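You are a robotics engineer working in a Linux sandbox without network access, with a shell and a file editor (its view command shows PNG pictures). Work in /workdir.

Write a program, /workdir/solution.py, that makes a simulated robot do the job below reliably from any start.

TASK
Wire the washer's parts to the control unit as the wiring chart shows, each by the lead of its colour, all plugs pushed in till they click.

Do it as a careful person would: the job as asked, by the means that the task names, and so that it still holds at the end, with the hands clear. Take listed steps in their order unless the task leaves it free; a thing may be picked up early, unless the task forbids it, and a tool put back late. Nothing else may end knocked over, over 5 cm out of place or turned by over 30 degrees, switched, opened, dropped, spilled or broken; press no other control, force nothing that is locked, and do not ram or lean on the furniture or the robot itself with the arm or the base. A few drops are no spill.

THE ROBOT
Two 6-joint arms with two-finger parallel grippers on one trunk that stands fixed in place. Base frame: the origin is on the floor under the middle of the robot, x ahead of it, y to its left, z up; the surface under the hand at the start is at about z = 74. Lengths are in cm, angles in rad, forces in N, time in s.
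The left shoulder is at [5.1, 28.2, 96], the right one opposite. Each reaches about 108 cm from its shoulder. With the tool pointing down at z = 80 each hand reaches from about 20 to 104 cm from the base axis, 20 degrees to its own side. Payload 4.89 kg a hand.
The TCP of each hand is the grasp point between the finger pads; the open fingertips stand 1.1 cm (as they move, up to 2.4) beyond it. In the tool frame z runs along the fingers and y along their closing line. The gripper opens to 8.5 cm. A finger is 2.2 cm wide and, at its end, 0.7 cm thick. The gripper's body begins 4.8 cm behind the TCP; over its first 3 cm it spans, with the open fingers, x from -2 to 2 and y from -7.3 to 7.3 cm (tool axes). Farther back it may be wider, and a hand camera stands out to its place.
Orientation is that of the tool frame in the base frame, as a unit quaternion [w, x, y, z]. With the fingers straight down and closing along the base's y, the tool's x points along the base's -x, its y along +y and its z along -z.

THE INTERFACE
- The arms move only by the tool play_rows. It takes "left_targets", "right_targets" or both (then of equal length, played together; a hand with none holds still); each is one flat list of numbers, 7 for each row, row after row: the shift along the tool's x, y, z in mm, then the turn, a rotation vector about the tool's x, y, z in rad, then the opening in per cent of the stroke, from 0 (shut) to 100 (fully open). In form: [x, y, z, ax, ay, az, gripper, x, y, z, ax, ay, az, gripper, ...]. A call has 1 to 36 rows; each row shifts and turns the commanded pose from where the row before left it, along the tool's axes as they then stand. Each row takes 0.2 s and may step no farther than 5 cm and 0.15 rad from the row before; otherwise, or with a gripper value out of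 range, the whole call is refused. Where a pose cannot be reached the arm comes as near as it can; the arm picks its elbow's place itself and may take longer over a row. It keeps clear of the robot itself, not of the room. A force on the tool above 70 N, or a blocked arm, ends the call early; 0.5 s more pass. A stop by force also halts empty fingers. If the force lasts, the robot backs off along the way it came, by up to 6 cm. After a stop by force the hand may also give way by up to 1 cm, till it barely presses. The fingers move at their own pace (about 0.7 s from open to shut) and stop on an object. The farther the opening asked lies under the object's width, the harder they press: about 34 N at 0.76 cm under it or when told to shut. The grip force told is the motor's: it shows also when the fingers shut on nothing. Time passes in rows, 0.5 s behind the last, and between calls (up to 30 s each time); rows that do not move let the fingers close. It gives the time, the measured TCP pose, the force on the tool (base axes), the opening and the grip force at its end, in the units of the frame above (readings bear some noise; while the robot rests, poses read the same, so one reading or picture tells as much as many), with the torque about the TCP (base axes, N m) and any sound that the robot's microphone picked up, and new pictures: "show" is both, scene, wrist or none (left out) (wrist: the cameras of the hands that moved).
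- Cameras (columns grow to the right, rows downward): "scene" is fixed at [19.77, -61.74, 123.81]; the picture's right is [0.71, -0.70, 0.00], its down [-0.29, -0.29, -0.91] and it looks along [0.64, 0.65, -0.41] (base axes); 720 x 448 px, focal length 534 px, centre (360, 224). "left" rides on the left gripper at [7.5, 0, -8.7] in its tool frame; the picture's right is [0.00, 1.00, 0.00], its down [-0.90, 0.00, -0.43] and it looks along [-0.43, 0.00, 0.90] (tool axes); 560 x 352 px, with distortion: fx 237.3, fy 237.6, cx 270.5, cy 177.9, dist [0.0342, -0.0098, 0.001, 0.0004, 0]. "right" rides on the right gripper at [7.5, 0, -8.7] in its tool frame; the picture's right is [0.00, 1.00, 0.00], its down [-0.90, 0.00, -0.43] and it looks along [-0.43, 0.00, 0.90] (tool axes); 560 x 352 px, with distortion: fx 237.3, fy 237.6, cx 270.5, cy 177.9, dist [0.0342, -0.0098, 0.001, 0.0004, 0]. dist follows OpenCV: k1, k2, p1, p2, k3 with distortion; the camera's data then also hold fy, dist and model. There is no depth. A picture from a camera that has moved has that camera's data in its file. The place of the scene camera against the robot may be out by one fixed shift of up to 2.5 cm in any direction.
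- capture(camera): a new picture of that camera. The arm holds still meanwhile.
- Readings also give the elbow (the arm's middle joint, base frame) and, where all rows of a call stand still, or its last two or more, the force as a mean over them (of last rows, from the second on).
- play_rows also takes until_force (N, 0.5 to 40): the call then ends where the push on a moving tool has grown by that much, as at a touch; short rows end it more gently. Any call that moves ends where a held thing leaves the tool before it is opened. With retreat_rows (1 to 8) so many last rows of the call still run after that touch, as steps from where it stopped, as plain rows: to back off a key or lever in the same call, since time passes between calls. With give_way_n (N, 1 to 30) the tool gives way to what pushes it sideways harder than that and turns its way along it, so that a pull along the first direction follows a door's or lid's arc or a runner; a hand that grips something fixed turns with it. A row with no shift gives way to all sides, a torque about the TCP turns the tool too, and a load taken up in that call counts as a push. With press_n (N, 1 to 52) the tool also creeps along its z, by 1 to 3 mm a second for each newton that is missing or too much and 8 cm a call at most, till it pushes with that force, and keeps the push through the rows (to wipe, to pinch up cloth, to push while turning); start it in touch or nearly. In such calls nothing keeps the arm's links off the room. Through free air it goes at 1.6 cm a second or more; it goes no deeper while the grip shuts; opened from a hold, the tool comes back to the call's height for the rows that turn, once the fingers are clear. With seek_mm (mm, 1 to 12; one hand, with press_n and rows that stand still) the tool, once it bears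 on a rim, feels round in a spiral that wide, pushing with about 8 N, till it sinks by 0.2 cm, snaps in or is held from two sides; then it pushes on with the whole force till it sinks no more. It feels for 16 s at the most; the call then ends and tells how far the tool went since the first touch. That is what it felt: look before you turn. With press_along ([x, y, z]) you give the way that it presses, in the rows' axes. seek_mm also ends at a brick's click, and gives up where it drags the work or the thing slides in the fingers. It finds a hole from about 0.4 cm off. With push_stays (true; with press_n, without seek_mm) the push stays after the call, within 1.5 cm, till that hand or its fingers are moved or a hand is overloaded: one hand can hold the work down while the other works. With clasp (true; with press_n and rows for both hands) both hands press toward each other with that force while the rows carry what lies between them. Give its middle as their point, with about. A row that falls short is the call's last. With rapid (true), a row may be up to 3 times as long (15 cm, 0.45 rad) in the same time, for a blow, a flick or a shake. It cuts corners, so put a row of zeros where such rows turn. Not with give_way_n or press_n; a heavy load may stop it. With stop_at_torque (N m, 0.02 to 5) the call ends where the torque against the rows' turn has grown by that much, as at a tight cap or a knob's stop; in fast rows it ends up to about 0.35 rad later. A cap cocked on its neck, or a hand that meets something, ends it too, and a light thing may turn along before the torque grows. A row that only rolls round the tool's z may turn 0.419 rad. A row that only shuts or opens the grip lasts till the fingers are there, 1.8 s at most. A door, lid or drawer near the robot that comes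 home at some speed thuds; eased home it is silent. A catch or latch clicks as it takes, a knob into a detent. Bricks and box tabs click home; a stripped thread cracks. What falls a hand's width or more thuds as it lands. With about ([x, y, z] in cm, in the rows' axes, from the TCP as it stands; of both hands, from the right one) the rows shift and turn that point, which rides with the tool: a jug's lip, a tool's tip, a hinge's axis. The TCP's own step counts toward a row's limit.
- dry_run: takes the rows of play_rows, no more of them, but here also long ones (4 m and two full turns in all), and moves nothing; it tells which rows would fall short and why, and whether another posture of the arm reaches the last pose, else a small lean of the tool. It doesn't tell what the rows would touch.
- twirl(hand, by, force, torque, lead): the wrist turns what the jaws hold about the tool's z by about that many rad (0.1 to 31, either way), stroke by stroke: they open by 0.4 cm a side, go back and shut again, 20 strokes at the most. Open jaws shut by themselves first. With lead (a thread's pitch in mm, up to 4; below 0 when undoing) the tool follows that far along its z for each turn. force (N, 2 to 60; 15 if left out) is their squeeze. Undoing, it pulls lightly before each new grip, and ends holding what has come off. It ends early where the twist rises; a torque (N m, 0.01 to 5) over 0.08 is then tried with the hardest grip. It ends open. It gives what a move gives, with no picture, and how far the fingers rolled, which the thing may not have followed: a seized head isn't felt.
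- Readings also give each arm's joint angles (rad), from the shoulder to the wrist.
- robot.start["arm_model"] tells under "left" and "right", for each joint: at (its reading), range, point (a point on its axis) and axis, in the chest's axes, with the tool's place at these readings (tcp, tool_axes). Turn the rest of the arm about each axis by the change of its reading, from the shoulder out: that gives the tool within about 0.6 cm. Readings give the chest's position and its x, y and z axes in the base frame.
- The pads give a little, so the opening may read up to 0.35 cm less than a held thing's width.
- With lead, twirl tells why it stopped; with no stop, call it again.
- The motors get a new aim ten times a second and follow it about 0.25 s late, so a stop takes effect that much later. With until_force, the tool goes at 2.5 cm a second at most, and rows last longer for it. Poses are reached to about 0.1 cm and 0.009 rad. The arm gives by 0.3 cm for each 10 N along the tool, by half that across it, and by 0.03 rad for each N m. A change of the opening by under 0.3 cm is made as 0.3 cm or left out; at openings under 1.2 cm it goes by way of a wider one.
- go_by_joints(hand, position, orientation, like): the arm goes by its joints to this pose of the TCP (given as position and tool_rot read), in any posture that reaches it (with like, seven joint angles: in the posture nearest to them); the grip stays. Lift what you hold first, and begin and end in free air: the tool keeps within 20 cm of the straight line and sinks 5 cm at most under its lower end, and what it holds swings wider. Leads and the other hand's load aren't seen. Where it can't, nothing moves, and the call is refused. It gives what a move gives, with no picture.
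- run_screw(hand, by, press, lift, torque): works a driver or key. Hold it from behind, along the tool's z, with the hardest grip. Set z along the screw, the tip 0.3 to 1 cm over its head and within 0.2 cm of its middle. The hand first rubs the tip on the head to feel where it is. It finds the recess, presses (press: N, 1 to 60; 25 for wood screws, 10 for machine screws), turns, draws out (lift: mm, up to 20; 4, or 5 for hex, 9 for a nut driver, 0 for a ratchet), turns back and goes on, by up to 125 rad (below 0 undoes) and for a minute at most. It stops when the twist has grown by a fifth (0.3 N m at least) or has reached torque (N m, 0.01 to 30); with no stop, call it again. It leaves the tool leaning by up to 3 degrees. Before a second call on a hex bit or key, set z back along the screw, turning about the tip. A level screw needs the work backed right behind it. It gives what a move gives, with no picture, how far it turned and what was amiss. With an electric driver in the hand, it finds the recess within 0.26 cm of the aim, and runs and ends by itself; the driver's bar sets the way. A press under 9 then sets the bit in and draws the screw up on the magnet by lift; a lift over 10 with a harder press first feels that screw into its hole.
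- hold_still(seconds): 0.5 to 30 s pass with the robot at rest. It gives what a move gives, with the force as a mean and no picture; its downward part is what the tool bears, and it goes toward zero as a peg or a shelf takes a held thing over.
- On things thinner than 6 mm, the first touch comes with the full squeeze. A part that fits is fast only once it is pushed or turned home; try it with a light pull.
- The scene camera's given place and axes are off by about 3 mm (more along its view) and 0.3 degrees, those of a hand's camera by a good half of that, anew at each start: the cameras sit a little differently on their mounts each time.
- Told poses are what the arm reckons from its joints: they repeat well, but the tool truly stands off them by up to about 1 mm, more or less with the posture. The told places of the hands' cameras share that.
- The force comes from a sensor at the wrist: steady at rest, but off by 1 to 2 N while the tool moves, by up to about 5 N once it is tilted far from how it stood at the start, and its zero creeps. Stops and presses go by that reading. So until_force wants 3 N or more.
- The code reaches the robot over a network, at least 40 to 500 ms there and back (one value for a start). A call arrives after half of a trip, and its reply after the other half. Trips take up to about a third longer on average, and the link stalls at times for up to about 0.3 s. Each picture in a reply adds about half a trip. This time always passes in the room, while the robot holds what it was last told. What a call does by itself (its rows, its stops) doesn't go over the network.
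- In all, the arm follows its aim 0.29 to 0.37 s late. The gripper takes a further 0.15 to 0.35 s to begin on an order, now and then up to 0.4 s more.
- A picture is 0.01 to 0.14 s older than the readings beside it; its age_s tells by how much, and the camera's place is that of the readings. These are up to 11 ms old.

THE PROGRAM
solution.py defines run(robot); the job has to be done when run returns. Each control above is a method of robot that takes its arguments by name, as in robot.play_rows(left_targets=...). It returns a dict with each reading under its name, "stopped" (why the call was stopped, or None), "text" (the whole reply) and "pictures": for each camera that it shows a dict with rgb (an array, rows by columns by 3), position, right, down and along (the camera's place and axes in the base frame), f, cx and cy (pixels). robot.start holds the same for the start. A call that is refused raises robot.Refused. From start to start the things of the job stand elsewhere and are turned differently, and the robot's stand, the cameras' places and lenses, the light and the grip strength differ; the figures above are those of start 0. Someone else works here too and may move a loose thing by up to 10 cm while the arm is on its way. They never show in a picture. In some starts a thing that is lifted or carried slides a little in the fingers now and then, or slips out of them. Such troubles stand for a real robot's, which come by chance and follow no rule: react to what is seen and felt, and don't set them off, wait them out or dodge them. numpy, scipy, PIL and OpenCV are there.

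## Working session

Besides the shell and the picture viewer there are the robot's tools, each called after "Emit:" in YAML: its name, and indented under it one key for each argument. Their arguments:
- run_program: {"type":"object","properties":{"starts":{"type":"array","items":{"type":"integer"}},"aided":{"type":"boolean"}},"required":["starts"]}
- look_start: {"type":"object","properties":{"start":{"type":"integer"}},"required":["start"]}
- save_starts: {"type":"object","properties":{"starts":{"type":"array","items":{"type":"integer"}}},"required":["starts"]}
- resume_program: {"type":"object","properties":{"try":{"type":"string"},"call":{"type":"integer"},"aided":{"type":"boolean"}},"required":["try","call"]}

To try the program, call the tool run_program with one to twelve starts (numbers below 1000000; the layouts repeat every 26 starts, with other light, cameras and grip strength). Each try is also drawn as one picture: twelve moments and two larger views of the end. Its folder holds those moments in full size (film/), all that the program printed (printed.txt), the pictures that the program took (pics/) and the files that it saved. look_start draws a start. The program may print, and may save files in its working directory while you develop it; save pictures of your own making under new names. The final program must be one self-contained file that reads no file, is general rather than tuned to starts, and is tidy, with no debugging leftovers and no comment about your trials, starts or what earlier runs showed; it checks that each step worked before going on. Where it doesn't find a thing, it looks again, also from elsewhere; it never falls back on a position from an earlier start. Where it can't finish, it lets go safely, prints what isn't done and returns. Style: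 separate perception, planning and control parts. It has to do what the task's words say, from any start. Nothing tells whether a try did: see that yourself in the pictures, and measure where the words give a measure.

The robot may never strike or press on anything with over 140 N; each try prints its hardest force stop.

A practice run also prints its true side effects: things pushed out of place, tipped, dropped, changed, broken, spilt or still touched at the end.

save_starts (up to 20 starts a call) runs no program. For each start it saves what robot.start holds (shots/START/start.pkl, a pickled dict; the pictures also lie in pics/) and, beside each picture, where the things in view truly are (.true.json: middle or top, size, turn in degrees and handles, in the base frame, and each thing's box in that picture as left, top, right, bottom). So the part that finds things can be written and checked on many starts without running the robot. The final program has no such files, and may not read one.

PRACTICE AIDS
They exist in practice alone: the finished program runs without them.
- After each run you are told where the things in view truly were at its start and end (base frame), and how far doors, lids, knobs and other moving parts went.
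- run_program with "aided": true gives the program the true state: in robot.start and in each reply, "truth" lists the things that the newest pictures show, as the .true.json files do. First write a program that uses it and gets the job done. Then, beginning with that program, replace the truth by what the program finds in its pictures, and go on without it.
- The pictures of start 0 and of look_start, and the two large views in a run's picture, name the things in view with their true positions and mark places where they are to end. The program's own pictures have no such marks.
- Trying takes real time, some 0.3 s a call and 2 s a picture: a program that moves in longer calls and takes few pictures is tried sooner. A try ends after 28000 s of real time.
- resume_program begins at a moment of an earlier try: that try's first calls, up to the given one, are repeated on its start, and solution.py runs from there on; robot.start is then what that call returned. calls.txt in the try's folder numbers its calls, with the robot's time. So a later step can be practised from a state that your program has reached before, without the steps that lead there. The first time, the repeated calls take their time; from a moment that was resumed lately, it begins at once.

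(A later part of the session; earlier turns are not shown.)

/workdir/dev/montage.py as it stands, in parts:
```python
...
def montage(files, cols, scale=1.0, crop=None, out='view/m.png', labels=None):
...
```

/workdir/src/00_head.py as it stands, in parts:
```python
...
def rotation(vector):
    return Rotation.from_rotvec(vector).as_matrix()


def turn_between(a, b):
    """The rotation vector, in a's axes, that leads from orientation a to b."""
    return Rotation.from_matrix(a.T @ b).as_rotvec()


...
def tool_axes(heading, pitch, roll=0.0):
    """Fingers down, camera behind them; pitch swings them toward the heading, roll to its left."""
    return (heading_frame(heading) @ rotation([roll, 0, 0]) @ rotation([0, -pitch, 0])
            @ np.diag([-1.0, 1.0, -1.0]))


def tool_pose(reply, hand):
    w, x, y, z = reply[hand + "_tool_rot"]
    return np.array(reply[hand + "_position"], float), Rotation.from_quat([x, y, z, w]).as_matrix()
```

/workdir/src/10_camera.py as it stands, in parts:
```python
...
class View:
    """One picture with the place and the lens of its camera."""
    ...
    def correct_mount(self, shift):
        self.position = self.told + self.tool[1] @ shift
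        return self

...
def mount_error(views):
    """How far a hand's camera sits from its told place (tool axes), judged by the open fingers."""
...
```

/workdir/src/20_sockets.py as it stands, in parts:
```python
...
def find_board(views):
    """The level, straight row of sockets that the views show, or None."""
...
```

```bash
cd /workdir && cat dev/load.py dev/lib0.py dev/e4.py dev/t5.py dev/montage.py; ls runs | head -50
```

```text
import glob,pickle,sys,json,time
sys.path.insert(0,'/workdir/dev')
from montage import montage
exec(''.join(open(f).read() for f in sorted(glob.glob('/workdir/src/*.py'))))
np.set_printoptions(precision=2,suppress=True,linewidth=200)
def survey(s,run='005',cal=True):
    L=pickle.load(open(f'/workdir/runs/{run}_start{s}/log.pkl','rb'))
    V={}
    for i,l in enumerate(L):
        for h in HANDS:
            if h in l['pictures']: V[i,h]=View(l['pictures'][h],tool_pose(l,h),l[h+'_opening'])
    M={}
    if cal:
        for h in HANDS:
            M[h]=mount_error([V[i,h] for i in range(6)])
            for k in V:
                if k[1]==h: V[k].correct_mount(M[h])
    return V,M
def true_plugs(s):
    P={}
    for c in ['scene','left','right']:
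        for t in json.load(open(f'/workdir/shots/{s%26}/pics/000_{c}.true.json'))['things']:
            if 'plug' in t['name']: P[(t['name'].split()[0],tuple(t['centre']))]=t
    return P
BGR={'red':(0,0,255),'yellow':(0,220,255),'green':(0,200,0),'blue':(255,80,0),'purple':(200,0,160)}
def draw_scene(sc,board,k=12):
    im=np.full((k*46,k*124,3),235,np.uint8)
    def top(p): return int((62-p[1])*k),int((88-p[0])*k)
    def side(p): return int((62-p[1])*k),int(k*45-(p[2]-74)*k)
    cv2.line(im,(0,k*45),(k*124,k*45),(0,0,0)); cv2.line(im,top([86,62]),top([86,-62]),(0,0,0)); cv2.line(im,top([60,62]),top([60,-62]),(150,150,150))
    for s in board.sockets: cv2.circle(im,top(s),4,(0,0,0),-1)
    for c,P in sc.leads.items():
        for p in P: cv2.circle(im,top(p),2,BGR[c],-1); cv2.circle(im,side(p),1,BGR[c],-1)
    for p in sc.plugs:
        C=p.place(CORNERS*BODY)
        for f in (top,side):
            for i in range(8):
                for j in (1,2,4):
                    if not i&j: cv2.line(im,f(C[i]),f(C[i|j]),BGR[p.colour],1)
            cv2.line(im,f(p.centre),f(p.tip),(0,0,0),2)
    return im
import numpy as np, cv2, pickle, time
from scipy.spatial.transform import Rotation as Rot

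def tool_rot(yaw, tilt):
    """yaw: heading of the plug's nose; tilt: fingers lean forward."""
    base=np.diag([-1.,1.,-1.])
    return Rot.from_euler('z',yaw).as_matrix()@Rot.from_euler('y',-tilt).as_matrix()@base

class Bot:
    def __init__(s,robot):
        s.r=robot; s.last=robot.start; s.grip={h:100. if robot.start[h+'_opening']>8 else 0. for h in('left','right')}; s.log=[]
    def pose(s,h):
        q=s.last[h+'_tool_rot']
        return np.array(s.last[h+'_position'],float),Rot.from_quat([q[1],q[2],q[3],q[0]]).as_matrix()
    def rows(s,h,way,step=4.,turn=.14,grip=None):
        p,R=s.pose(h); out=[]; g=s.grip[h] if grip is None else grip
        for q,Q in way:
            q=np.array(q,float)
            rv=Rot.from_matrix(R.T@Q).as_rotvec()
            n=max(1,int(np.ceil(max(np.linalg.norm(q-p)/step,np.linalg.norm(rv)/turn))))
            d=(q-p)/n
            for i in range(n):
                out.append([*(R.T@d*10),*(rv/n),g]); R=R@Rot.from_rotvec(rv/n).as_matrix()
            p=q
        s.grip[h]=g
        return out
    def play(s,rows,show='none',**kw):
        n=max(len(v) for v in rows.values())
        for h in rows: rows[h]=rows[h]+[[0,0,0,0,0,0,s.grip[h]]]*(n-len(rows[h]))
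        for i in range(0,n,36):
            a={h+'_targets':[float(x) for r in v[i:i+36] for x in r] for h,v in rows.items()}
            t=time.time()
            s.last=s.r.play_rows(**a,show=show if i+36>=n else 'none',**kw)
            s.keep()
            if s.last['stopped']: print('STOP',s.last['stopped']); break
        return s.last
    def keep(s):
        if s.last.get('pictures'): s.log.append(dict(s.last))
    def move(s,h,p,R,show='none',step=4.,grip=None,turn=.14,**kw):
        r=s.play({h:s.rows(h,[(p,R)],step,turn,grip)},show,**kw)
        q,Q=s.pose(h)
        print(h,'t',r['time'],'err',np.round(q-p,2),np.round(Rot.from_matrix(Q@R.T).as_rotvec(),3),'F',r[h+'_wrist_force'],'open',r[h+'_opening'],r[h+'_gripper_force'])
        return r
    def setgrip(s,h,g,show='none'):
        s.grip[h]=g
        return s.play({h:[[0,0,0,0,0,0,g]]},show)
    def cap(s,c):
        r=s.r.capture(camera=c); s.log.append({**s.last,**r}); return r
    def save(s):
        pickle.dump(s.log,open('log.pkl','wb'))
def short(r,h):
    return [l for l in r['text'].split('\n') if not any(k in l for k in ('joint','elbow','chest','rot','left_' if h=='right' else 'right_'))]
def run(robot):
    b=Bot(robot); D=np.radians
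    T={}
    for t in robot.start['truth']:
        if 'plug' in t['name']: T[t['name'].split()[0],'left' if t['centre'][1]>0 else 'right']=t
    def mv(h,p,R,show='none',**k): return b.play({h:b.rows(h,[(p,R)],**k)},show)
    def endgrab(col,h,th,lift,off):
        t=T[col,h]; yaw=D(t['yaw']+90); c=np.array(t['centre']); n=np.array([np.cos(yaw),np.sin(yaw),0])
        hd=yaw-np.sign(n[1])*np.pi/2; R=tool_rot(hd,th)
        tip=c-lift*R[:,2]+off*R[:,0]; p=tip-2.25*R[:,2]
        mv(h,p-6*R[:,2],R,grip=58)
        b.move(h,p,R,'wrist',step=1.5)
        r=b.setgrip(h,0,'wrist'); print(short(r,h))
        b.move(h,p+[-3,0,2.5],R,'wrist',step=1.5)
        b.move(h,p+[-7,0,0.3],R,'wrist',step=1.5)
        b.setgrip(h,58)
        mv(h,p+[-7,0,8],R,'wrist')
    endgrab('yellow','left',D(25),0.42,0.35)
    endgrab('purple','right',D(20),0.25,0.35)
    th=D(15)
    def do(col,h,S,off):
        t=T[col,h]; yaw=D(t['yaw']+90); c=np.array(t['centre']); n=np.array([np.cos(yaw),np.sin(yaw),0])
        R=tool_rot(yaw,th); tip=c-0.5*n; tip[2]=74.5; p=tip-2.4*R[:,2]
        mv(h,p+[0,0,6],R,grip=34); mv(h,p,R,step=2)
        b.setgrip(h,0)
        p,R=b.pose(h)
        nose=R.T@(c+2*n-p); nose[1]=0
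        mv(h,p+[0,0,6],R)
        R=tool_rot(0,th); S=np.array(S)+off
        mv(h,S-[2,0,-3]-R@nose,R,'wrist')
        mv(h,S-[.25,0,0]-R@nose,R,'wrist')
        ax=R.T@[1,0,0]
        r=b.play({h:[[0,0,0,0,0,0,0]]*3},'wrist',press_n=32,seek_mm=4,press_along=list(ax)); p,Q=b.pose(h)
        print('   nose',off,np.round(p+Q@nose-S+off,2),short(r,h))
        r=b.play({h:[[0,0,0,0,0,0,0]]*3}); print(short(r,h))
        r=b.setgrip(h,32,'wrist'); print(short(r,h))
        p,R=b.pose(h)
        b.move(h,p+[-1,0,6],R,'wrist')
        mv(h,[68,25 if h=='left' else -25,90],R)
    do('red','right',[86,-0.8,78.47],np.array([0,0.2,0.0]))
    do('green','left',[86,-5.0,78.47],np.array([0,0,0.2]))
    do('blue','right',[86,-13.4,78.47],np.array([0,-0.15,-0.2]))
    b.save()
exec(open('/workdir/dev/load.py').read())
ims=[]
for s in map(int,sys.argv[1:]):
    V,M=survey(s)
    B=find_board([V[i,h] for i in (3,4,5) for h in HANDS]+[V[6,'left']])
    t=time.time()
    sc=find_scene([V[i,h] for i in (0,1,2) for h in HANDS],B)
    print(s,len(sc.plugs),'%.1fs'%(time.time()-t)); E=[]
    for p in sc.plugs:
        c=p.place([.5,0,0]); k,t=min(((k,t) for k,t in true_plugs(s).items() if k[0]==p.colour),key=lambda kt:np.linalg.norm(c-kt[0][1]))
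        e=c-k[1]; dy=(p.heading/DEG-t['yaw']-90+180)%360-180; roll=np.arcsin(p.axes[2,1])/DEG; pit=np.arcsin(p.axes[2,0])/DEG
        if np.abs(e).max()>.2 or abs(dy)>3 or abs(roll)>5 or abs(pit)>4 or p.fit<.6: print('   ',p.colour,k[1],e,'yaw %.1f roll %.1f pitch %.1f (%s) fit %.2f'%(dy,roll,pit,t['tilt'],p.fit))
        E.append([*e,dy,roll,pit,p.fit])
    print('   med',np.median(E,0),'mad',np.median(np.abs(E-np.median(E,0)),0))
    ims.append(draw_scene(sc,B))
montage(ims[:2],1,1,out='/workdir/view/a.png')
import sys, cv2, numpy as np
def montage(files, cols, scale=1.0, crop=None, out='view/m.png', labels=None):
    ims=[]
    for i,f in enumerate(files):
        im=cv2.imread(f) if isinstance(f,str) else f
        if crop: im=im[crop[1]:crop[3],crop[0]:crop[2]]
        im=cv2.resize(im,None,fx=scale,fy=scale,interpolation=cv2.INTER_CUBIC if scale>1 else cv2.INTER_AREA)
        if labels: cv2.putText(im,str(labels[i]),(4,16),0,0.55,(0,255,255),2)
        ims.append(im)
    h=max(i.shape[0] for i in ims); w=max(i.shape[1] for i in ims)
    ims=[cv2.copyMakeBorder(i,0,h-i.shape[0],0,w-i.shape[1],cv2.BORDER_CONSTANT) for i in ims]
    while len(ims)%cols: ims.append(np.zeros_like(ims[0]))
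    cv2.imwrite(out,np.vstack([np.hstack(ims[i:i+cols]) for i in range(0,len(ims),cols)]))
003_start0
004_start0
005_start0
005_start1
005_start10
005_start11
005_start2
005_start3
005_start4
005_start5
005_start6
005_start7
005_start8
005_start9
006_start4
```

View /workdir/start0/pics/000_scene.png

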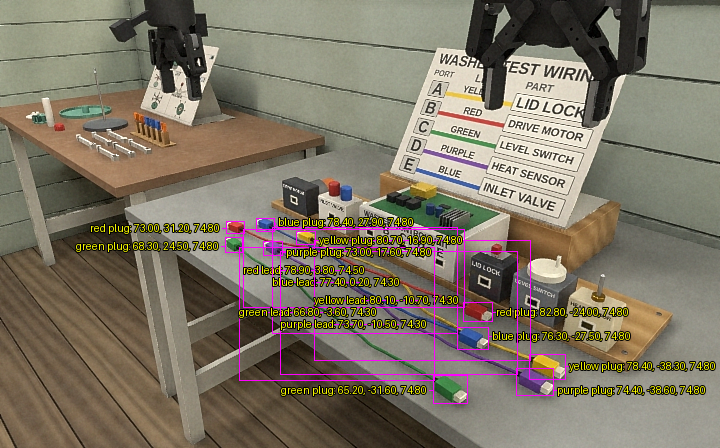

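```bash
cd /workdir && cat dev/e3.py && ls runs/005_start0 runs/005_start0/pics runs/006_start4 && python3 -c "
import json
d=json.load(open('shots/0/pics/000_scene.true.json'))
print(d.keys())
for t in d['things']: print(t)
" && python3 dev/t5.py 1 2
```

```text
def run(robot):
    b=Bot(robot); D=np.radians
    def both(pl,Rl,pr,Rr,show='wrist',grip=None):
        b.play({'left':b.rows('left',[(pl,Rl)],grip=grip),'right':b.rows('right',[(pr,Rr)],grip=grip)},show)
    b.log.append(dict(robot.start))
    R=tool_rot(0,D(0)); both([76,26,98],R,[76,-26,98],R)
    R=tool_rot(0,D(15)); both([72,14,98],R,[72,-14,98],R)
    R=tool_rot(0,D(40)); both([74,26,90],R,[74,-26,90],R)
    R=tool_rot(0,D(40)); both([74,12,90],R,[74,-12,90],R)
    R=tool_rot(0,D(40)); both([70,13,84],R,[70,-34,84],R)
    b.move('left',[70,0,92],R,'wrist')
    b.move('left',[84,0,100],tool_rot(0,D(55)),'wrist')
    b.move('left',[90,0,102],tool_rot(0,D(65)),'wrist')
    R=tool_rot(0,D(15)); both([70,25,88],R,[70,-25,88],R,grip=0)
    both([70,25,88],R,[70,-25,88],R,grip=38)
    b.save()
runs/005_start0:
calls.txt
film
film.png
log.pkl
pics
printed.txt
solution.py

runs/005_start0/pics:
000_left.json
000_left.png
000_right.json
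000_right.png
000_scene.json
000_scene.png
001_left.json
001_left.png
001_right.json
001_right.png
002_left.json
002_left.png
002_right.json
002_right.png
004_left.json
004_left.png
004_right.json
004_right.png
005_left.json
005_left.png
005_right.json
005_right.png
006_left.json
006_left.png
006_right.json
006_right.png
008_left.json
008_left.png
009_left.json
009_left.png
010_left.json
010_left.png
012_left.json
012_left.png
012_right.json
012_right.png
013_left.json
013_left.png
013_right.json
013_right.png

runs/006_start4:
calls.txt
film
film.png
log.pkl
pics
printed.txt
solution.py
dict_keys(['time_s', 'things'])
{'name': 'red lead', 'centre': [78.9, 3.8, 74.5], 'corners': [[73.4, 28.7, 74.8], [73.4, 28.7, 74.8], [82.7, -21.4, 74.8], [82.7, -21.4, 74.8]], 'top_z': 74.8, 'box': [243, 229, 464, 307]}
{'name': 'red plug', 'centre': [73.0, 31.2, 74.8], 'size': [1.9, 1.6, 4.0], 'yaw': 9.0, 'tilt': 90, 'foot_top_z': [74.0, 75.6], 'box': [226, 221, 244, 233]}
{'name': 'red plug', 'centre': [82.8, -24.0, 74.8], 'size': [1.9, 1.6, 4.0], 'yaw': -178.0, 'tilt': 90, 'foot_top_z': [74.0, 75.6], 'box': [463, 302, 492, 321]}
{'name': 'blue lead', 'centre': [77.4, 0.2, 74.3], 'corners': [[78.6, 25.3, 74.8], [76.2, -24.9, 74.8], [76.2, -24.9, 74.8], [78.6, 25.3, 74.8]], 'top_z': 74.8, 'box': [272, 227, 457, 333]}
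{'name': 'blue plug', 'centre': [78.4, 27.9, 74.8], 'size': [1.9, 1.6, 4.0], 'yaw': 4.0, 'tilt': 90, 'foot_top_z': [74.0, 75.6], 'box': [256, 218, 274, 231]}
{'name': 'blue plug', 'centre': [76.3, -27.5, 74.8], 'size': [1.9, 1.6, 4.0], 'yaw': -178.0, 'tilt': 90, 'foot_top_z': [74.0, 75.6], 'box': [457, 327, 488, 349]}
{'name': 'yellow lead', 'centre': [80.1, -10.7, 74.3], 'corners': [[80.8, 14.3, 74.8], [78.3, -35.7, 74.8], [78.3, -35.7, 74.8], [80.8, 14.3, 74.8]], 'top_z': 74.8, 'box': [314, 240, 530, 360]}
{'name': 'yellow plug', 'centre': [80.7, 16.9, 74.8], 'size': [1.9, 1.6, 4.0], 'yaw': 3.0, 'tilt': 90, 'foot_top_z': [74.0, 75.6], 'box': [296, 231, 315, 244]}
{'name': 'yellow plug', 'centre': [78.4, -38.3, 74.8], 'size': [1.9, 1.6, 4.0], 'yaw': -177.0, 'tilt': 90, 'foot_top_z': [74.0, 75.6], 'box': [529, 354, 565, 379]}
{'name': 'green lead', 'centre': [66.8, -3.6, 74.3], 'corners': [[68.2, 21.9, 74.8], [65.3, -29.0, 74.8], [65.3, -29.0, 74.8], [68.2, 21.9, 74.8]], 'top_z': 74.8, 'box': [239, 247, 434, 380]}
{'name': 'green plug', 'centre': [68.3, 24.5, 74.8], 'size': [1.9, 1.6, 4.0], 'yaw': -3.0, 'tilt': 90, 'foot_top_z': [74.0, 75.6], 'box': [225, 237, 242, 252]}
{'name': 'green plug', 'centre': [65.2, -31.6, 74.8], 'size': [1.9, 1.6, 4.0], 'yaw': 177.0, 'tilt': 90, 'foot_top_z': [74.0, 75.6], 'box': [433, 375, 467, 403]}
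{'name': 'purple lead', 'centre': [73.7, -10.5, 74.3], 'corners': [[73.0, 15.0, 74.8], [73.0, 15.0, 74.8], [74.3, -36.0, 74.8], [74.3, -36.0, 74.8]], 'top_z': 74.8, 'box': [280, 251, 517, 374]}
{'name': 'purple plug', 'centre': [73.0, 17.6, 74.8], 'size': [1.9, 1.6, 4.0], 'yaw': 1.0, 'tilt': 90, 'foot_top_z': [74.0, 75.6], 'box': [263, 241, 282, 255]}
{'name': 'purple plug', 'centre': [74.4, -38.6, 74.8], 'size': [1.9, 1.6, 4.0], 'yaw': -179.0, 'tilt': 90, 'foot_top_z': [74.0, 75.6], 'box': [516, 368, 553, 395]}
1 9 1.6s
    red (67.3, 27.5, 74.8) [0.   0.02 0.06] yaw 0.6 roll -1.0 pitch 6.5 (90) fit 0.92
    purple (72.6, -44.9, 74.8) [ 0.1  -0.12 -0.12] yaw -0.7 roll 1.9 pitch 4.5 (90) fit 0.76
   med [ 0.04 -0.03  0.02  0.38  1.01  1.74  0.86] mad [0.05 0.01 0.04 0.51 1.57 2.76 0.05]
2 10 2.2s
    yellow (77.9, -35.3, 74.8) [ 0.11 -0.08 -0.19] yaw -1.3 roll 3.1 pitch 5.9 (90) fit 0.86
    yellow (80.4, 20.7, 74.8) [-0.01 -0.07  0.23] yaw -1.1 roll -7.6 pitch -3.0 (88) fit 0.73
    green (68.3, -27.7, 74.8) [ 0.04 -0.05 -0.11] yaw -0.7 roll 0.7 pitch 4.8 (90) fit 0.87
    blue (75.2, -10.5, 74.8) [0.07 0.02 0.14] yaw 3.3 roll 74.2 pitch -12.8 (88) fit 0.70
    purple (79.1, 35.0, 74.8) [-0.   -0.06 -0.1 ] yaw 3.1 roll -4.6 pitch 10.2 (90) fit 0.75
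    purple (78.2, -21.2, 75.1) [0.07 0.02 0.02] yaw -2.2 roll 19.2 pitch 4.1 (93) fit 0.78
   med [-0.   -0.07 -0.03 -0.55  0.76 -0.99  0.75] mad [0.05 0.08 0.09 0.59 2.48 3.89 0.03]
```

```bash
cd /workdir && df -h . | tail -1; du -sh runs shots; head -c 1500 runs/006_start4/calls.txt; ls runs/006_start4/pics | head -8; cat runs/006_start4/pics/00[3-5]_left.json | head -40; python3 - <<'E'
import pickle
L=pickle.load(open('runs/006_start4/log.pkl','rb'))
print({k:(v if k not in('pictures','text','truth') else '...') for k,v in L[1].items()})
print(L[1]['pictures']['left'].keys())
S=pickle.load(open('shots/0/start.pkl','rb'))
print(S.keys()); 
for j in S['arm_model']['left']['joints'] if 'joints' in S['arm_model']['left'] else S['arm_model']['left'].items(): print(j)
E
```

```text
/dev/vda        252G  1.8G   80G   3% /
358M	runs
90M	shots
1 2.9 s play_rows
2 4.9 s play_rows
3 7.0 s play_rows
4 8.6 s play_rows
5 10.3 s play_rows
6 12.1 s play_rows
7 13.3 s play_rows
8 15.8 s play_rows
9 17.7 s play_rows
10 20.0 s play_rows
11 21.5 s play_rows
12 23.1 s play_rows
13 25.0 s play_rows
14 26.3 s play_rows
15 29.6 s play_rows
16 31.1 s play_rows
17 32.7 s play_rows
18 33.9 s play_rows
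19 37.1 s play_rows
20 38.3 s play_rows
21 44.7 s play_rows
22 46.3 s play_rows
23 47.5 s play_rows
24 48.8 s play_rows
25 51.4 s play_rows
26 54.6 s play_rows
27 56.3 s play_rows
28 57.7 s play_rows
29 58.9 s play_rows
30 62.1 s play_rows
31 63.3 s play_rows
32 71.6 s play_rows
33 73.2 s play_rows
34 74.4 s play_rows
35 75.7 s play_rows
36 78.5 s play_rows
37 81.7 s play_rows
38 83.3 s play_rows
39 85.0 s play_rows
40 86.0 s play_rows
41 89.3 s play_rows
42 90.4 s play_rows
43 110.1 s play_rows
44 111.6 s play_rows
45 113.7 s play_rows
46 115.0 s play_rows
47 117.0 s play_rows
000_left.json
000_left.png
000_right.json
000_right.png
000_scene.json
000_scene.png
002_left.json
002_left.png
{"position": [72.97, 13.7, 81.96], "right": [0.0341, 0.9995, 0.0053], "down": [0.6331, -0.0257, 0.7736], "along": [0.7732, -0.023, -0.6337], "f": 237.3, "cx": 270.5, "cy": 177.9, "fy": 237.6, "dist": [0.0342, -0.0098, 0.001, 0.0004, 0], "model": "radial", "age_s": 0.032}{"position": [70.21, 13.85, 83.95], "right": [0.0352, 0.9994, -0.0037], "down": [0.637, -0.0195, 0.7706], "along": [0.7701, -0.0295, -0.6373], "f": 237.3, "cx": 270.5, "cy": 177.9, "fy": 237.6, "dist": [0.0342, -0.0098, 0.001, 0.0004, 0], "model": "radial", "age_s": 0.021}{'stopped': None, 'text': '...', 'time': 7.0, 'left_position': [83.45, 13.36, 77.33], 'left_tool_rot': [0.219, 0.018, 0.976, -0.001], 'left_wrist_force': [-5.5, 0.3, 4.3], 'left_mean force': [-4.12, -0.15, 2.73], 'left_torque': [0.01, -0.16, 0.07], 'left_opening': 3.05, 'left_gripper_force': 30.6, 'left_joint angles': [0.215, 0.922, 0.0, 1.398, 2.752, 1.653, 0.161], 'left_elbow': [38.89, 34.11, 121.7], 'right_position': [65.12, -35.09, 105.19], 'right_tool_rot': [0.001, 0.0, 1.0, 0.0], 'right_wrist_force': [-0.1, -0.2, -0.1], 'right_mean force': [-0.24,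 -0.15, 0.04], 'right_torque': [0.04, -0.02, 0.02], 'right_opening': 8.51, 'right_gripper_force': 0.0, 'right_joint angles': [-0.11, 0.229, 0.0, 1.548, 1.777, 1.571, -0.11], 'right_elbow': [15.6, -42.4, 137.4], "left joints allow a turn about the tool's z of": [3.142, -2.793], 'chest position': [-0.01, 0.0, 96.0], 'chest axes': [[1.0, 0.0, 0.0003], [0.0, 1.0, 0.0], [-0.0003, 0.0, 1.0]], 'truth': '...', 'pictures': '...'}
dict_keys(['position', 'right', 'down', 'along', 'f', 'cx', 'cy', 'fy', 'dist', 'model', 'age_s', 'rgb'])
dict_keys(['stopped', 'text', 'time', 'left_position', 'left_tool_rot', 'left_wrist_force', 'left_torque', 'left_opening', 'left_gripper_force', 'left_joint angles', 'left_elbow', 'right_position', 'right_tool_rot', 'right_wrist_force', 'right_torque', 'right_opening', 'right_gripper_force', 'right_joint angles', 'right_elbow', 'chest position', 'chest axes', 'pictures', 'arm_model'])
('at', [0.06388, 0.20124, 0.0, 1.56364, 1.76435, 1.57027, 0.06405])
('range', [[-2.96706, 2.96706], [-1.65806, 1.95477], [0.0, 0.0], [0.03491, 2.86234], [-1.15192, 4.76475], [-2.96706, 2.96706], [-3.05433, 3.05433]])
('point', [[6.0, 42.0, 0.0], [5.12, 28.23, 0.0], [5.12, 28.23, 0.0], [14.43, 40.76, 41.64], [52.82, 38.3, 34.09], [52.01, 25.63, 34.09], [61.98, 24.98, 24.09]])
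('axis', [[0.0, 0.0, -1.0], [0.0638, 0.998, 0.0], [0.0, 0.0, 0.0], [0.0638, 0.998, 0.0], [-0.0638, -0.998, 0.0], [0.998, -0.0638, -0.0003], [0.0003, 0.0005, 1.0]])
('slides', [False, False, False, False, False, False, False])
('tcp', [61.98, 24.98, 9.88])
('tool_axes', [[-1.0, -0.0002, 0.0003], [-0.0002, 1.0, -0.0005], [-0.0003, -0.0005, -1.0]])
```

```bash
cd /workdir && cat > src/60_arms.py <<'E'


# ---------------------------------------------------------------- control: arms

class Arms:
    """Moves the hands along straight lines and keeps the newest readings."""

    def __init__(self, robot):
        self.robot, self.reply = robot, robot.start
        self.grip = dict.fromkeys(HANDS, STROKE)
        self.mount = dict.fromkeys(HANDS, np.zeros(3))
        self.clicked = False

    def pose(self, hand):
        return tool_pose(self.reply, hand)

    def opening(self, hand):
        return self.reply[hand + "_opening"]

    def force(self, hand):
        return np.array(self.reply[hand + "_wrist_force"], float)

    def view(self, hand):
        view = View(self.reply["pictures"][hand], self.pose(hand), self.opening(hand))
        return view.correct_mount(self.mount[hand])

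    def rows(self, hand, way, step):
        """Rows that lead through the poses of the way, by at most step cm each."""
        position, axes = self.pose(hand)
        rows = []
        for goal, goal_axes in way:
            turn = turn_between(axes, goal_axes)
            count = int(max(np.linalg.norm(goal - position) / step, np.linalg.norm(turn) / min(0.14, 0.06 * step))) + 1
            for _ in range(count):
                rows.append([*(10 * (goal - position) / count @ axes), *(turn / count)])
                axes = axes @ rotation(turn / count)
            position = goal
        return rows

    def play(self, rows, look=False, **options):
        """Play each hand's rows; False if something stopped them."""
        length = max(len(part) for part in rows.values()) + 2 * look
        padded = {hand: [[*row, 100 * self.grip[hand] / STROKE] for row in part + [[0] * 6] * (length - len(part))]
                  for hand, part in rows.items()}
        for first in range(0, length, 36):
            targets = {hand + "_targets": [float(x) for row in part[first:first + 36] for x in row]
                       for hand, part in padded.items()}
            show = "wrist" if look and first + 36 >= length else "none"
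            self.reply = self.robot.play_rows(**targets, show=show, **options)
            self.clicked |= "snap" in str(self.reply.get("heard")) or "click" in str(self.reply.get("heard"))
            if self.reply["stopped"]:
                return False
        return True

    def move(self, hand, *way, step=4.0, **options):
        return self.play({hand: self.rows(hand, way, step)}, **options)

    def shift(self, hand, offset, **options):
        position, axes = self.pose(hand)
        return self.move(hand, (position + offset, axes), **options)

    def set_grip(self, hand, opening, **options):
        self.grip[hand] = opening
        return self.play({hand: [[0] * 6]}, **options)

    def look(self, ways):
        """Take the hands along their ways, and give the views from where they end."""
        if not self.play({hand: self.rows(hand, way, 4.5) for hand, way in ways.items()}, look=True):
            self.play({hand: [] for hand in ways}, look=True)
        return [self.view(hand) for hand in ways]
E
cat > dev/wrap.py <<'E'


# ---- dev logging
import pickle as _pk
_run = run
_LOG = []
class _Proxy:
    def __init__(s, r):
        s._r = r; s.start = r.start; s.Refused = r.Refused; s.n = 0; s._keep('start', {}, r.start)
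    def _keep(s, name, kw, r):
        d = {k: v for k, v in r.items() if k != 'pictures'}
        d['pictures'] = {c: {**p, 'rgb': cv2.imencode('.png', p['rgb'])[1]} for c, p in (r.get('pictures') or {}).items()}
        d['call'] = (s.n, name, kw); _LOG.append(d)
    def __getattr__(s, name):
        f = getattr(s._r, name)
        def g(**kw):
            r = f(**kw); s.n += 1; s._keep(name, kw, r); return r
        return g
_NOTES = []
def note(kind, *data):
    _NOTES.append((len(_LOG) - 1, kind, data))
def run(robot):
    import traceback
    try:
        _run(_Proxy(robot))
    except Exception:
        traceback.print_exc()
    _pk.dump(_LOG, open('log.pkl', 'wb'))
    try:
        def plain(o):
            if hasattr(o, '__dataclass_fields__'): return {'_': type(o).__name__, **{k: plain(getattr(o, k)) for k in o.__dataclass_fields__}}
            if isinstance(o, (list, tuple)): return type(o)(plain(x) for x in o)
            if isinstance(o, dict): return {k: plain(v) for k, v in o.items()}
            return o
        _pk.dump(plain(_NOTES), open('notes.pkl', 'wb'))
    except Exception:
        traceback.print_exc()
E
cat > dev/e5.py <<'E'
def run(robot):
    arms = Arms(robot)
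    def pair(x, y, z, pitch):
        return arms.look({h: [(np.array([x, s * y, z], float), tool_axes(0, pitch * DEG))] for h, s in zip(HANDS, (1, -1))})
    pair(68, 38, 97, 20)
    for a in [(73, 38, 90, 40), (70, 26, 86, 40), (73, 13, 90, 40)]: pair(*a)
    for a in [(66, 13, 89, 5), (66, 38, 89, 5), (81, 38, 89, -28), (81, 13, 89, -28), (74, 26, 88, -12)]: pair(*a)
    pair(62, 45, 100, 0)
    print(arms.pose('left')[0], arms.reply['time'])
E
cat > dev/build.sh <<'E'
#!/bin/bash
# usage: build.sh [extra files...]   (no arguments: the final file, without note() lines)
cd /workdir
if [ $# -eq 0 ]; then cat src/*.py | grep -v '^ *note(' > solution.py; else cat src/*.py "$@" dev/wrap.py > solution.py; fi
python3 -m py_compile solution.py && wc -l solution.py
E
chmod +x dev/build.sh; dev/build.sh dev/e5.py
```

```text
802 solution.py
```

Emit:
run_program:
  starts: [12,13,14,15,16,17,18,19]

```text
start 12: the program ran to its end; ended at 21 s after 10 calls; force stops 0; side effects: none; picture: runs/007_start12/film.png
truly, at the start (base frame, cm): red lead middle [71.8, 4.3, 74.3]; red plug middle [71.9, 32.4, 74.8], turned 3.0 degrees; red plug middle [71.3, -23.8, 75.0], turned 180.0 degrees; blue lead middle [80.2, 4.2, 74.4]; blue plug middle [83.4, 30.4, 74.8], turned 13.0 degrees; blue plug middle [78.6, -21.8, 74.8], turned -160.0 degrees; yellow lead middle [82.0, -7.2, 74.3]; yellow plug middle [80.1, 20.7, 74.8], turned -3.0 degrees; yellow plug middle [83.9, -35.2, 74.8], turned -176.0 degrees; green lead middle [69.4, -9.4, 74.3]; green plug middle [66.2, 18.6, 74.8], turned 7.0 degrees; green plug middle [72.9, -37.3, 74.8], turned -169.0 degrees; purple lead middle [72.4, -1.4, 74.4]; purple plug middle [71.5, 26.7, 75.3], turned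 0.0 degrees; purple plug middle [72.9, -29.5, 74.8], turned -179.0 degrees
truly, at the end (base frame, cm): red lead middle [71.8, 4.3, 74.3]; red plug middle [71.9, 32.4, 74.8], turned 3.0 degrees; red plug middle [71.3, -23.8, 75.0], turned 180.0 degrees; blue lead middle [80.2, 4.2, 74.4]; blue plug middle [83.4, 30.4, 74.8], turned 13.0 degrees; blue plug middle [78.6, -21.8, 74.8], turned -160.0 degrees; yellow lead middle [82.0, -7.2, 74.3]; yellow plug middle [80.1, 20.7, 74.8], turned -3.0 degrees; yellow plug middle [83.9, -35.2, 74.8], turned -176.0 degrees; green lead middle [69.4, -9.4, 74.3]; green plug middle [66.2, 18.6, 74.8], turned 7.0 degrees; green plug middle [72.9, -37.3, 74.8], turned -169.0 degrees; purple lead middle [72.4, -1.4, 74.4]; purple plug middle [71.5, 26.7, 75.3], turned 0.0 degrees; purple plug middle [72.9, -29.5, 74.8], turned -179.0 degrees
[ 62.03  44.96 100.06] 20.5

start 13: the program ran to its end; ended at 22 s after 10 calls; force stops 0; side effects: none; picture: runs/007_start13/film.png
truly, at the start (base frame, cm): red lead middle [70.3, 3.0, 74.3]; red plug middle [69.5, 31.1, 74.8], turned 2.0 degrees; red plug middle [71.0, -25.1, 74.8], turned -179.0 degrees; blue lead middle [84.0, 2.2, 74.3]; blue plug middle [83.1, 30.2, 74.8], turned 2.0 degrees; blue plug middle [85.0, -25.9, 74.8], turned -178.0 degrees; yellow lead middle [81.3, -10.1, 74.3]; yellow plug middle [80.6, 17.9, 74.8], turned 2.0 degrees; yellow plug middle [82.1, -38.2, 74.8], turned -178.0 degrees; green lead middle [64.9, 5.9, 74.3]; green plug middle [65.1, 34.0, 74.8], turned 0.0 degrees; green plug middle [64.7, -22.2, 74.8], turned 180.0 degrees; purple lead middle [73.4, -4.7, 74.3]; purple plug middle [74.3, 23.4, 74.8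], turned -2.0 degrees; purple plug middle [72.5, -32.7, 74.8], turned 178.0 degrees
truly, at the end (base frame, cm): red lead middle [70.3, 3.0, 74.3]; red plug middle [69.5, 31.1, 74.8], turned 2.0 degrees; red plug middle [71.0, -25.1, 74.8], turned -179.0 degrees; blue lead middle [84.0, 2.2, 74.3]; blue plug middle [83.1, 30.2, 74.8], turned 2.0 degrees; blue plug middle [85.0, -25.9, 74.8], turned -178.0 degrees; yellow lead middle [81.3, -10.1, 74.3]; yellow plug middle [80.6, 17.9, 74.8], turned 2.0 degrees; yellow plug middle [82.1, -38.2, 74.8], turned -178.0 degrees; green lead middle [64.9, 5.9, 74.3]; green plug middle [65.1, 34.0, 74.8], turned 0.0 degrees; green plug middle [64.7, -22.2, 74.8], turned 180.0 degrees; purple lead middle [73.4, -4.7, 74.3]; purple plug middle [74.3, 23.4, 74.8], turned -2.0 degrees; purple plug middle [72.5, -32.7, 74.8], turned 178.0 degrees
[61.93 44.96 99.91] 21.8

start 14: the program ran to its end; ended at 22 s after 10 calls; force stops 0; side effects: none; picture: runs/007_start14/film.png
truly, at the start (base frame, cm): red lead middle [69.4, 2.8, 74.3]; red plug middle [69.3, 30.9, 74.8], turned 0.0 degrees; red plug middle [69.5, -25.3, 74.8], turned -180.0 degrees; blue lead middle [83.4, 6.9, 74.3]; blue plug middle [82.1, 35.0, 74.8], turned 1.0 degrees; blue plug middle [84.6, -21.2, 74.8], turned -177.0 degrees; yellow lead middle [81.1, 1.0, 74.3]; yellow plug middle [79.7, 29.0, 74.8], turned 4.0 degrees; yellow plug middle [83.0, -27.1, 74.8], turned -177.0 degrees; green lead middle [65.9, -5.5, 74.3]; green plug middle [66.9, 22.6, 74.8], turned -2.0 degrees; green plug middle [64.9, -33.6, 74.8], turned 178.0 degrees; purple lead middle [81.0, -5.7, 74.5]; purple plug middle [84.5, 22.0, 74.8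], turned -12.0 degrees; purple plug middle [77.2, -33.4, 74.8], turned 175.0 degrees
truly, at the end (base frame, cm): red lead middle [69.4, 2.8, 74.3]; red plug middle [69.3, 30.9, 74.8], turned 0.0 degrees; red plug middle [69.5, -25.3, 74.8], turned -180.0 degrees; blue lead middle [83.4, 6.9, 74.3]; blue plug middle [82.1, 35.0, 74.8], turned 1.0 degrees; blue plug middle [84.6, -21.2, 74.8], turned -177.0 degrees; yellow lead middle [81.1, 1.0, 74.3]; yellow plug middle [79.7, 29.0, 74.8], turned 4.0 degrees; yellow plug middle [83.0, -27.1, 74.8], turned -177.0 degrees; green lead middle [65.9, -5.5, 74.3]; green plug middle [66.9, 22.6, 74.8], turned -2.0 degrees; green plug middle [64.9, -33.6, 74.8], turned 178.0 degrees; purple lead middle [81.0, -5.7, 74.5]; purple plug middle [84.5, 22.0, 74.8], turned -12.0 degrees; purple plug middle [77.2, -33.4, 74.8], turned 175.0 degrees
[61.95 44.99 99.97] 21.6

start 15: the program ran to its end; ended at 24 s after 10 calls; force stops 0; side effects: none; picture: runs/007_start15/film.png
truly, at the start (base frame, cm): red lead middle [69.8, 5.2, 74.3]; red plug middle [70.7, 33.3, 74.8], turned 0.0 degrees; red plug middle [65.1, -22.4, 74.8], turned 160.0 degrees; blue lead middle [79.8, 9.7, 74.3]; blue plug middle [83.2, 37.6, 74.8], turned -7.0 degrees; blue plug middle [76.4, -18.2, 74.8], turned 173.0 degrees; yellow lead middle [81.6, -11.6, 74.3]; yellow plug middle [79.8, 16.5, 74.8], turned 4.0 degrees; yellow plug middle [83.3, -39.6, 74.8], turned -176.0 degrees; green lead middle [67.4, -15.6, 74.3]; green plug middle [67.3, 12.4, 74.8], turned 0.0 degrees; green plug middle [67.4, -43.8, 74.8], turned -180.0 degrees; purple lead middle [75.5, -2.2, 74.3]; purple plug middle [79.9, 25.5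, 74.8], turned -11.0 degrees; purple plug middle [73.1, -30.2, 74.8], turned 178.0 degrees
truly, at the end (base frame, cm): red lead middle [69.8, 5.2, 74.3]; red plug middle [70.7, 33.3, 74.8], turned 0.0 degrees; red plug middle [65.1, -22.4, 74.8], turned 160.0 degrees; blue lead middle [79.8, 9.7, 74.3]; blue plug middle [83.2, 37.6, 74.8], turned -7.0 degrees; blue plug middle [76.4, -18.2, 74.8], turned 173.0 degrees; yellow lead middle [81.6, -11.6, 74.3]; yellow plug middle [79.8, 16.5, 74.8], turned 4.0 degrees; yellow plug middle [83.3, -39.6, 74.8], turned -176.0 degrees; green lead middle [67.4, -15.6, 74.3]; green plug middle [67.3, 12.4, 74.8], turned 0.0 degrees; green plug middle [67.4, -43.8, 74.8], turned -180.0 degrees; purple lead middle [75.5, -2.2, 74.3]; purple plug middle [79.9, 25.5, 74.8], turned -11.0 degrees; purple plug middle [73.1, -30.2, 74.8], turned 178.0 degrees
[61.98 45.04 99.99] 23.2

start 16: the program ran to its end; ended at 24 s after 10 calls; force stops 0; side effects: none; picture: runs/007_start16/film.png
truly, at the start (base frame, cm): red lead middle [64.2, 8.6, 74.4]; red plug middle [63.2, 36.5, 74.8], turned 0.0 degrees; red plug middle [69.2, -18.6, 74.8], turned -172.0 degrees; blue lead middle [75.2, 5.6, 74.3]; blue plug middle [74.1, 33.7, 74.8], turned 4.0 degrees; blue plug middle [74.1, -22.4, 74.8], turned 171.0 degrees; yellow lead middle [82.8, -1.0, 74.3]; yellow plug middle [81.5, 27.1, 74.8], turned 2.0 degrees; yellow plug middle [84.3, -29.0, 74.8], turned -177.0 degrees; green lead middle [67.8, 1.5, 74.3]; green plug middle [72.7, 29.0, 74.8], turned -21.0 degrees; green plug middle [67.9, -26.5, 74.8], turned -177.0 degrees; purple lead middle [79.3, -14.9, 74.3]; purple plug middle [83.9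, 12.9, 74.8], turned -8.0 degrees; purple plug middle [75.3, -42.7, 74.8], turned 172.0 degrees
truly, at the end (base frame, cm): red lead middle [64.2, 8.6, 74.4]; red plug middle [63.2, 36.5, 74.8], turned 0.0 degrees; red plug middle [69.2, -18.6, 74.8], turned -172.0 degrees; blue lead middle [75.2, 5.6, 74.3]; blue plug middle [74.1, 33.7, 74.8], turned 4.0 degrees; blue plug middle [74.1, -22.4, 74.8], turned 171.0 degrees; yellow lead middle [82.8, -1.0, 74.3]; yellow plug middle [81.5, 27.1, 74.8], turned 2.0 degrees; yellow plug middle [84.3, -29.0, 74.8], turned -177.0 degrees; green lead middle [67.8, 1.5, 74.3]; green plug middle [72.7, 29.0, 74.8], turned -21.0 degrees; green plug middle [67.9, -26.5, 74.8], turned -177.0 degrees; purple lead middle [79.3, -14.9, 74.3]; purple plug middle [83.9, 12.9, 74.8], turned -8.0 degrees; purple plug middle [75.3, -42.7, 74.8], turned 172.0 degrees
[62.   45.07 99.92] 23.4

start 17: the program ran to its end; ended at 24 s after 10 calls; force stops 0; side effects: none; picture: runs/007_start17/film.png
truly, at the start (base frame, cm): red lead middle [75.8, 6.2, 74.4]; red plug middle [80.0, 33.8, 74.8], turned -9.0 degrees; red plug middle [69.5, -21.1, 74.8], turned 167.0 degrees; blue lead middle [80.6, 10.7, 74.5]; blue plug middle [83.1, 38.6, 74.8], turned -4.0 degrees; blue plug middle [82.1, -16.9, 74.8], turned -167.0 degrees; yellow lead middle [78.9, -1.4, 74.4]; yellow plug middle [80.6, 26.4, 74.8], turned 1.0 degrees; yellow plug middle [73.7, -29.0, 74.8], turned 166.0 degrees; green lead middle [74.4, -13.1, 74.3]; green plug middle [67.8, 14.1, 74.8], turned 11.0 degrees; green plug middle [79.1, -40.6, 74.8], turned -168.0 degrees; purple lead middle [69.8, -3.6, 74.4]; purple plug middle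 [73.0, 24.0, 74.8], turned 1.0 degrees; purple plug middle [70.0, -31.0, 74.8], turned -168.0 degrees
truly, at the end (base frame, cm): red lead middle [75.8, 6.2, 74.4]; red plug middle [80.0, 33.8, 74.8], turned -9.0 degrees; red plug middle [69.5, -21.1, 74.8], turned 167.0 degrees; blue lead middle [80.6, 10.7, 74.5]; blue plug middle [83.1, 38.6, 74.8], turned -4.0 degrees; blue plug middle [82.1, -16.9, 74.8], turned -167.0 degrees; yellow lead middle [78.9, -1.4, 74.4]; yellow plug middle [80.6, 26.4, 74.8], turned 1.0 degrees; yellow plug middle [73.7, -29.0, 74.8], turned 166.0 degrees; green lead middle [74.4, -13.1, 74.3]; green plug middle [67.8, 14.1, 74.8], turned 11.0 degrees; green plug middle [79.1, -40.6, 74.8], turned -168.0 degrees; purple lead middle [69.8, -3.6, 74.4]; purple plug middle [73.0, 24.0, 74.8], turned 1.0 degrees; purple plug middle [70.0, -31.0, 74.8], turned -168.0 degrees
[ 61.93  44.97 100.03] 23.3

start 18: the program ran to its end; ended at 26 s after 10 calls; force stops 0; side effects: none; picture: runs/007_start18/film.png
truly, at the start (base frame, cm): red lead middle [70.2, 13.2, 74.3]; red plug middle [69.7, 41.3, 74.8], turned 1.0 degrees; red plug middle [70.8, -14.9, 74.8], turned -179.0 degrees; blue lead middle [79.2, 4.8, 74.3]; blue plug middle [82.3, 32.7, 74.8], turned -6.0 degrees; blue plug middle [76.5, -23.1, 74.8], turned 174.0 degrees; yellow lead middle [80.2, 6.2, 74.4]; yellow plug middle [78.0, 34.2, 74.8], turned 5.0 degrees; yellow plug middle [81.3, -21.9, 74.8], turned 179.0 degrees; green lead middle [67.9, 1.3, 74.3]; green plug middle [68.2, 29.4, 74.8], turned -1.0 degrees; green plug middle [67.6, -26.8, 74.8], turned 179.0 degrees; purple lead middle [84.8, -15.1, 74.3]; purple plug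 middle [85.0, 13.0, 74.8], turned 0.0 degrees; purple plug middle [83.9, -43.3, 74.8], turned 179.0 degrees
truly, at the end (base frame, cm): red lead middle [70.2, 13.2, 74.3]; red plug middle [69.7, 41.3, 74.8], turned 1.0 degrees; red plug middle [70.8, -14.9, 74.8], turned -179.0 degrees; blue lead middle [79.2, 4.8, 74.3]; blue plug middle [82.3, 32.7, 74.8], turned -6.0 degrees; blue plug middle [76.5, -23.1, 74.8], turned 174.0 degrees; yellow lead middle [80.2, 6.2, 74.4]; yellow plug middle [78.0, 34.2, 74.8], turned 5.0 degrees; yellow plug middle [81.3, -21.9, 74.8], turned 179.0 degrees; green lead middle [67.9, 1.3, 74.3]; green plug middle [68.2, 29.4, 74.8], turned -1.0 degrees; green plug middle [67.6, -26.8, 74.8], turned 179.0 degrees; purple lead middle [84.8, -15.1, 74.3]; purple plug middle [85.0, 13.0, 74.8], turned 0.0 degrees; purple plug middle [83.9, -43.3, 74.8], turned 179.0 degrees
[ 62.05  45.04 100.  ] 25.5

start 19: the program ran to its end; ended at 22 s after 10 calls; force stops 0; side effects: none; picture: runs/007_start19/film.png
truly, at the start (base frame, cm): red lead middle [69.9, 11.9, 74.3]; red plug middle [71.0, 40.0, 74.8], turned -2.0 degrees; red plug middle [68.6, -16.2, 74.8], turned 173.0 degrees; blue lead middle [73.3, 2.2, 74.4]; blue plug middle [76.9, 29.9, 74.8], turned -6.0 degrees; blue plug middle [69.0, -25.4, 74.8], turned 172.0 degrees; yellow lead middle [80.4, -1.6, 74.3]; yellow plug middle [81.3, 26.5, 74.8], turned -2.0 degrees; yellow plug middle [79.6, -29.7, 74.8], turned 178.0 degrees; green lead middle [66.0, -6.3, 74.3]; green plug middle [66.4, 21.8, 74.8], turned -1.0 degrees; green plug middle [65.5, -34.4, 74.8], turned 179.0 degrees; purple lead middle [74.4, 3.2, 74.3]; purple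 plug middle [72.7, 30.8, 74.8], turned -12.0 degrees; purple plug middle [74.4, -24.2, 74.8], turned 161.0 degrees
truly, at the end (base frame, cm): red lead middle [69.9, 11.9, 74.3]; red plug middle [71.0, 40.0, 74.8], turned -2.0 degrees; red plug middle [68.6, -16.2, 74.8], turned 173.0 degrees; blue lead middle [73.3, 2.2, 74.4]; blue plug middle [76.9, 29.9, 74.8], turned -6.0 degrees; blue plug middle [69.0, -25.4, 74.8], turned 172.0 degrees; yellow lead middle [80.4, -1.6, 74.3]; yellow plug middle [81.3, 26.5, 74.8], turned -2.0 degrees; yellow plug middle [79.6, -29.7, 74.8], turned 178.0 degrees; green lead middle [66.0, -6.3, 74.3]; green plug middle [66.4, 21.8, 74.8], turned -1.0 degrees; green plug middle [65.5, -34.4, 74.8], turned 179.0 degrees; purple lead middle [74.4, 3.2, 74.3]; purple plug middle [72.7, 30.8, 74.8], turned -12.0 degrees; purple plug middle [74.4, -24.2, 74.8], turned 161.0 degrees
[ 61.95  44.97 100.01] 21.8
```

```bash
cd /workdir && cat >> dev/load.py <<'E'
def load(run,s):
    """log of a wrapped run: list of replies with decoded pictures on demand"""
    return pickle.load(open(f'/workdir/runs/{run}_start{s}/log.pkl','rb'))
def getview(L,i,h,M=None):
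    l=L[i]; p=dict(l['pictures'][h]); p['rgb']=cv2.imdecode(p['rgb'],1)
    v=View(p,tool_pose(l,h),l[h+'_opening']) if h!='scene' else View(p)
    return v.correct_mount(M[h]) if M and h!='scene' else v
def survey2(s,run='007'):
    L=load(run,s)
    V={(i,h):getview(L,i,h) for i,l in enumerate(L) for h in HANDS if h in l['pictures']}
    M={h:mount_error([V[i,h] for i in range(5)]) for h in HANDS}
    for k in V: V[k].correct_mount(M[k[1]])
    return V,M
def bgr(v): return np.ascontiguousarray(v.rgb[...,::-1])
E
cat > dev/t6.py <<'E'
exec(open('/workdir/dev/load.py').read())
V,M=survey2(12)
montage([bgr(V[i,h]) for i in (5,6,7,8) for h in HANDS],2,1.0,out='/workdir/view/a.png')
for s in range(12,20):
    V,M=survey2(s)
    B=find_board([V[i,h] for i in (2,3,4) for h in HANDS])
    print(s,len(B.sockets),B.sockets[:,0].mean().round(2),B.sockets[:,0].std().round(2),B.sockets[:,2].mean().round(2),B.sockets[:,2].std().round(2),B.sockets[:,1])
E
python3 dev/t6.py
```

```text
12 10 85.95 0.06 78.42 0.03 [ 31.89  19.4    8.26   4.03  -0.17  -4.35  -8.54 -17.58 -26.09 -34.57]
13 10 85.98 0.02 78.48 0.02 [ 32.01  19.51   8.38   4.17  -0.04  -4.23  -8.43 -17.52 -26.02 -34.51]
14 10 85.96 0.02 78.5 0.04 [ 31.97  19.46   8.34   4.13  -0.07  -4.27  -8.47 -17.56 -26.07 -34.57]
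15 10 85.97 0.02 78.43 0.02 [ 26.96  14.45   3.35  -0.86  -5.06  -9.26 -13.45 -22.55 -31.05 -39.55]
16 10 85.86 0.03 78.43 0.02 [ 32.    19.5    8.43   4.23   0.03  -4.17  -8.35 -17.46 -25.94 -34.43]
17 10 85.89 0.04 78.51 0.04 [ 26.93  14.47   3.4   -0.79  -4.96  -9.16 -13.35 -22.46 -30.95 -39.44]
18 10 86.02 0.08 78.5 0.04 [ 32.08  19.61   8.5    4.29   0.08  -4.12  -8.32 -17.46 -25.97 -34.49]
19 10 85.96 0.07 78.4 0.03 [ 31.96  19.46   8.32   4.11  -0.1   -4.3   -8.5  -17.62 -26.11 -34.59]
```

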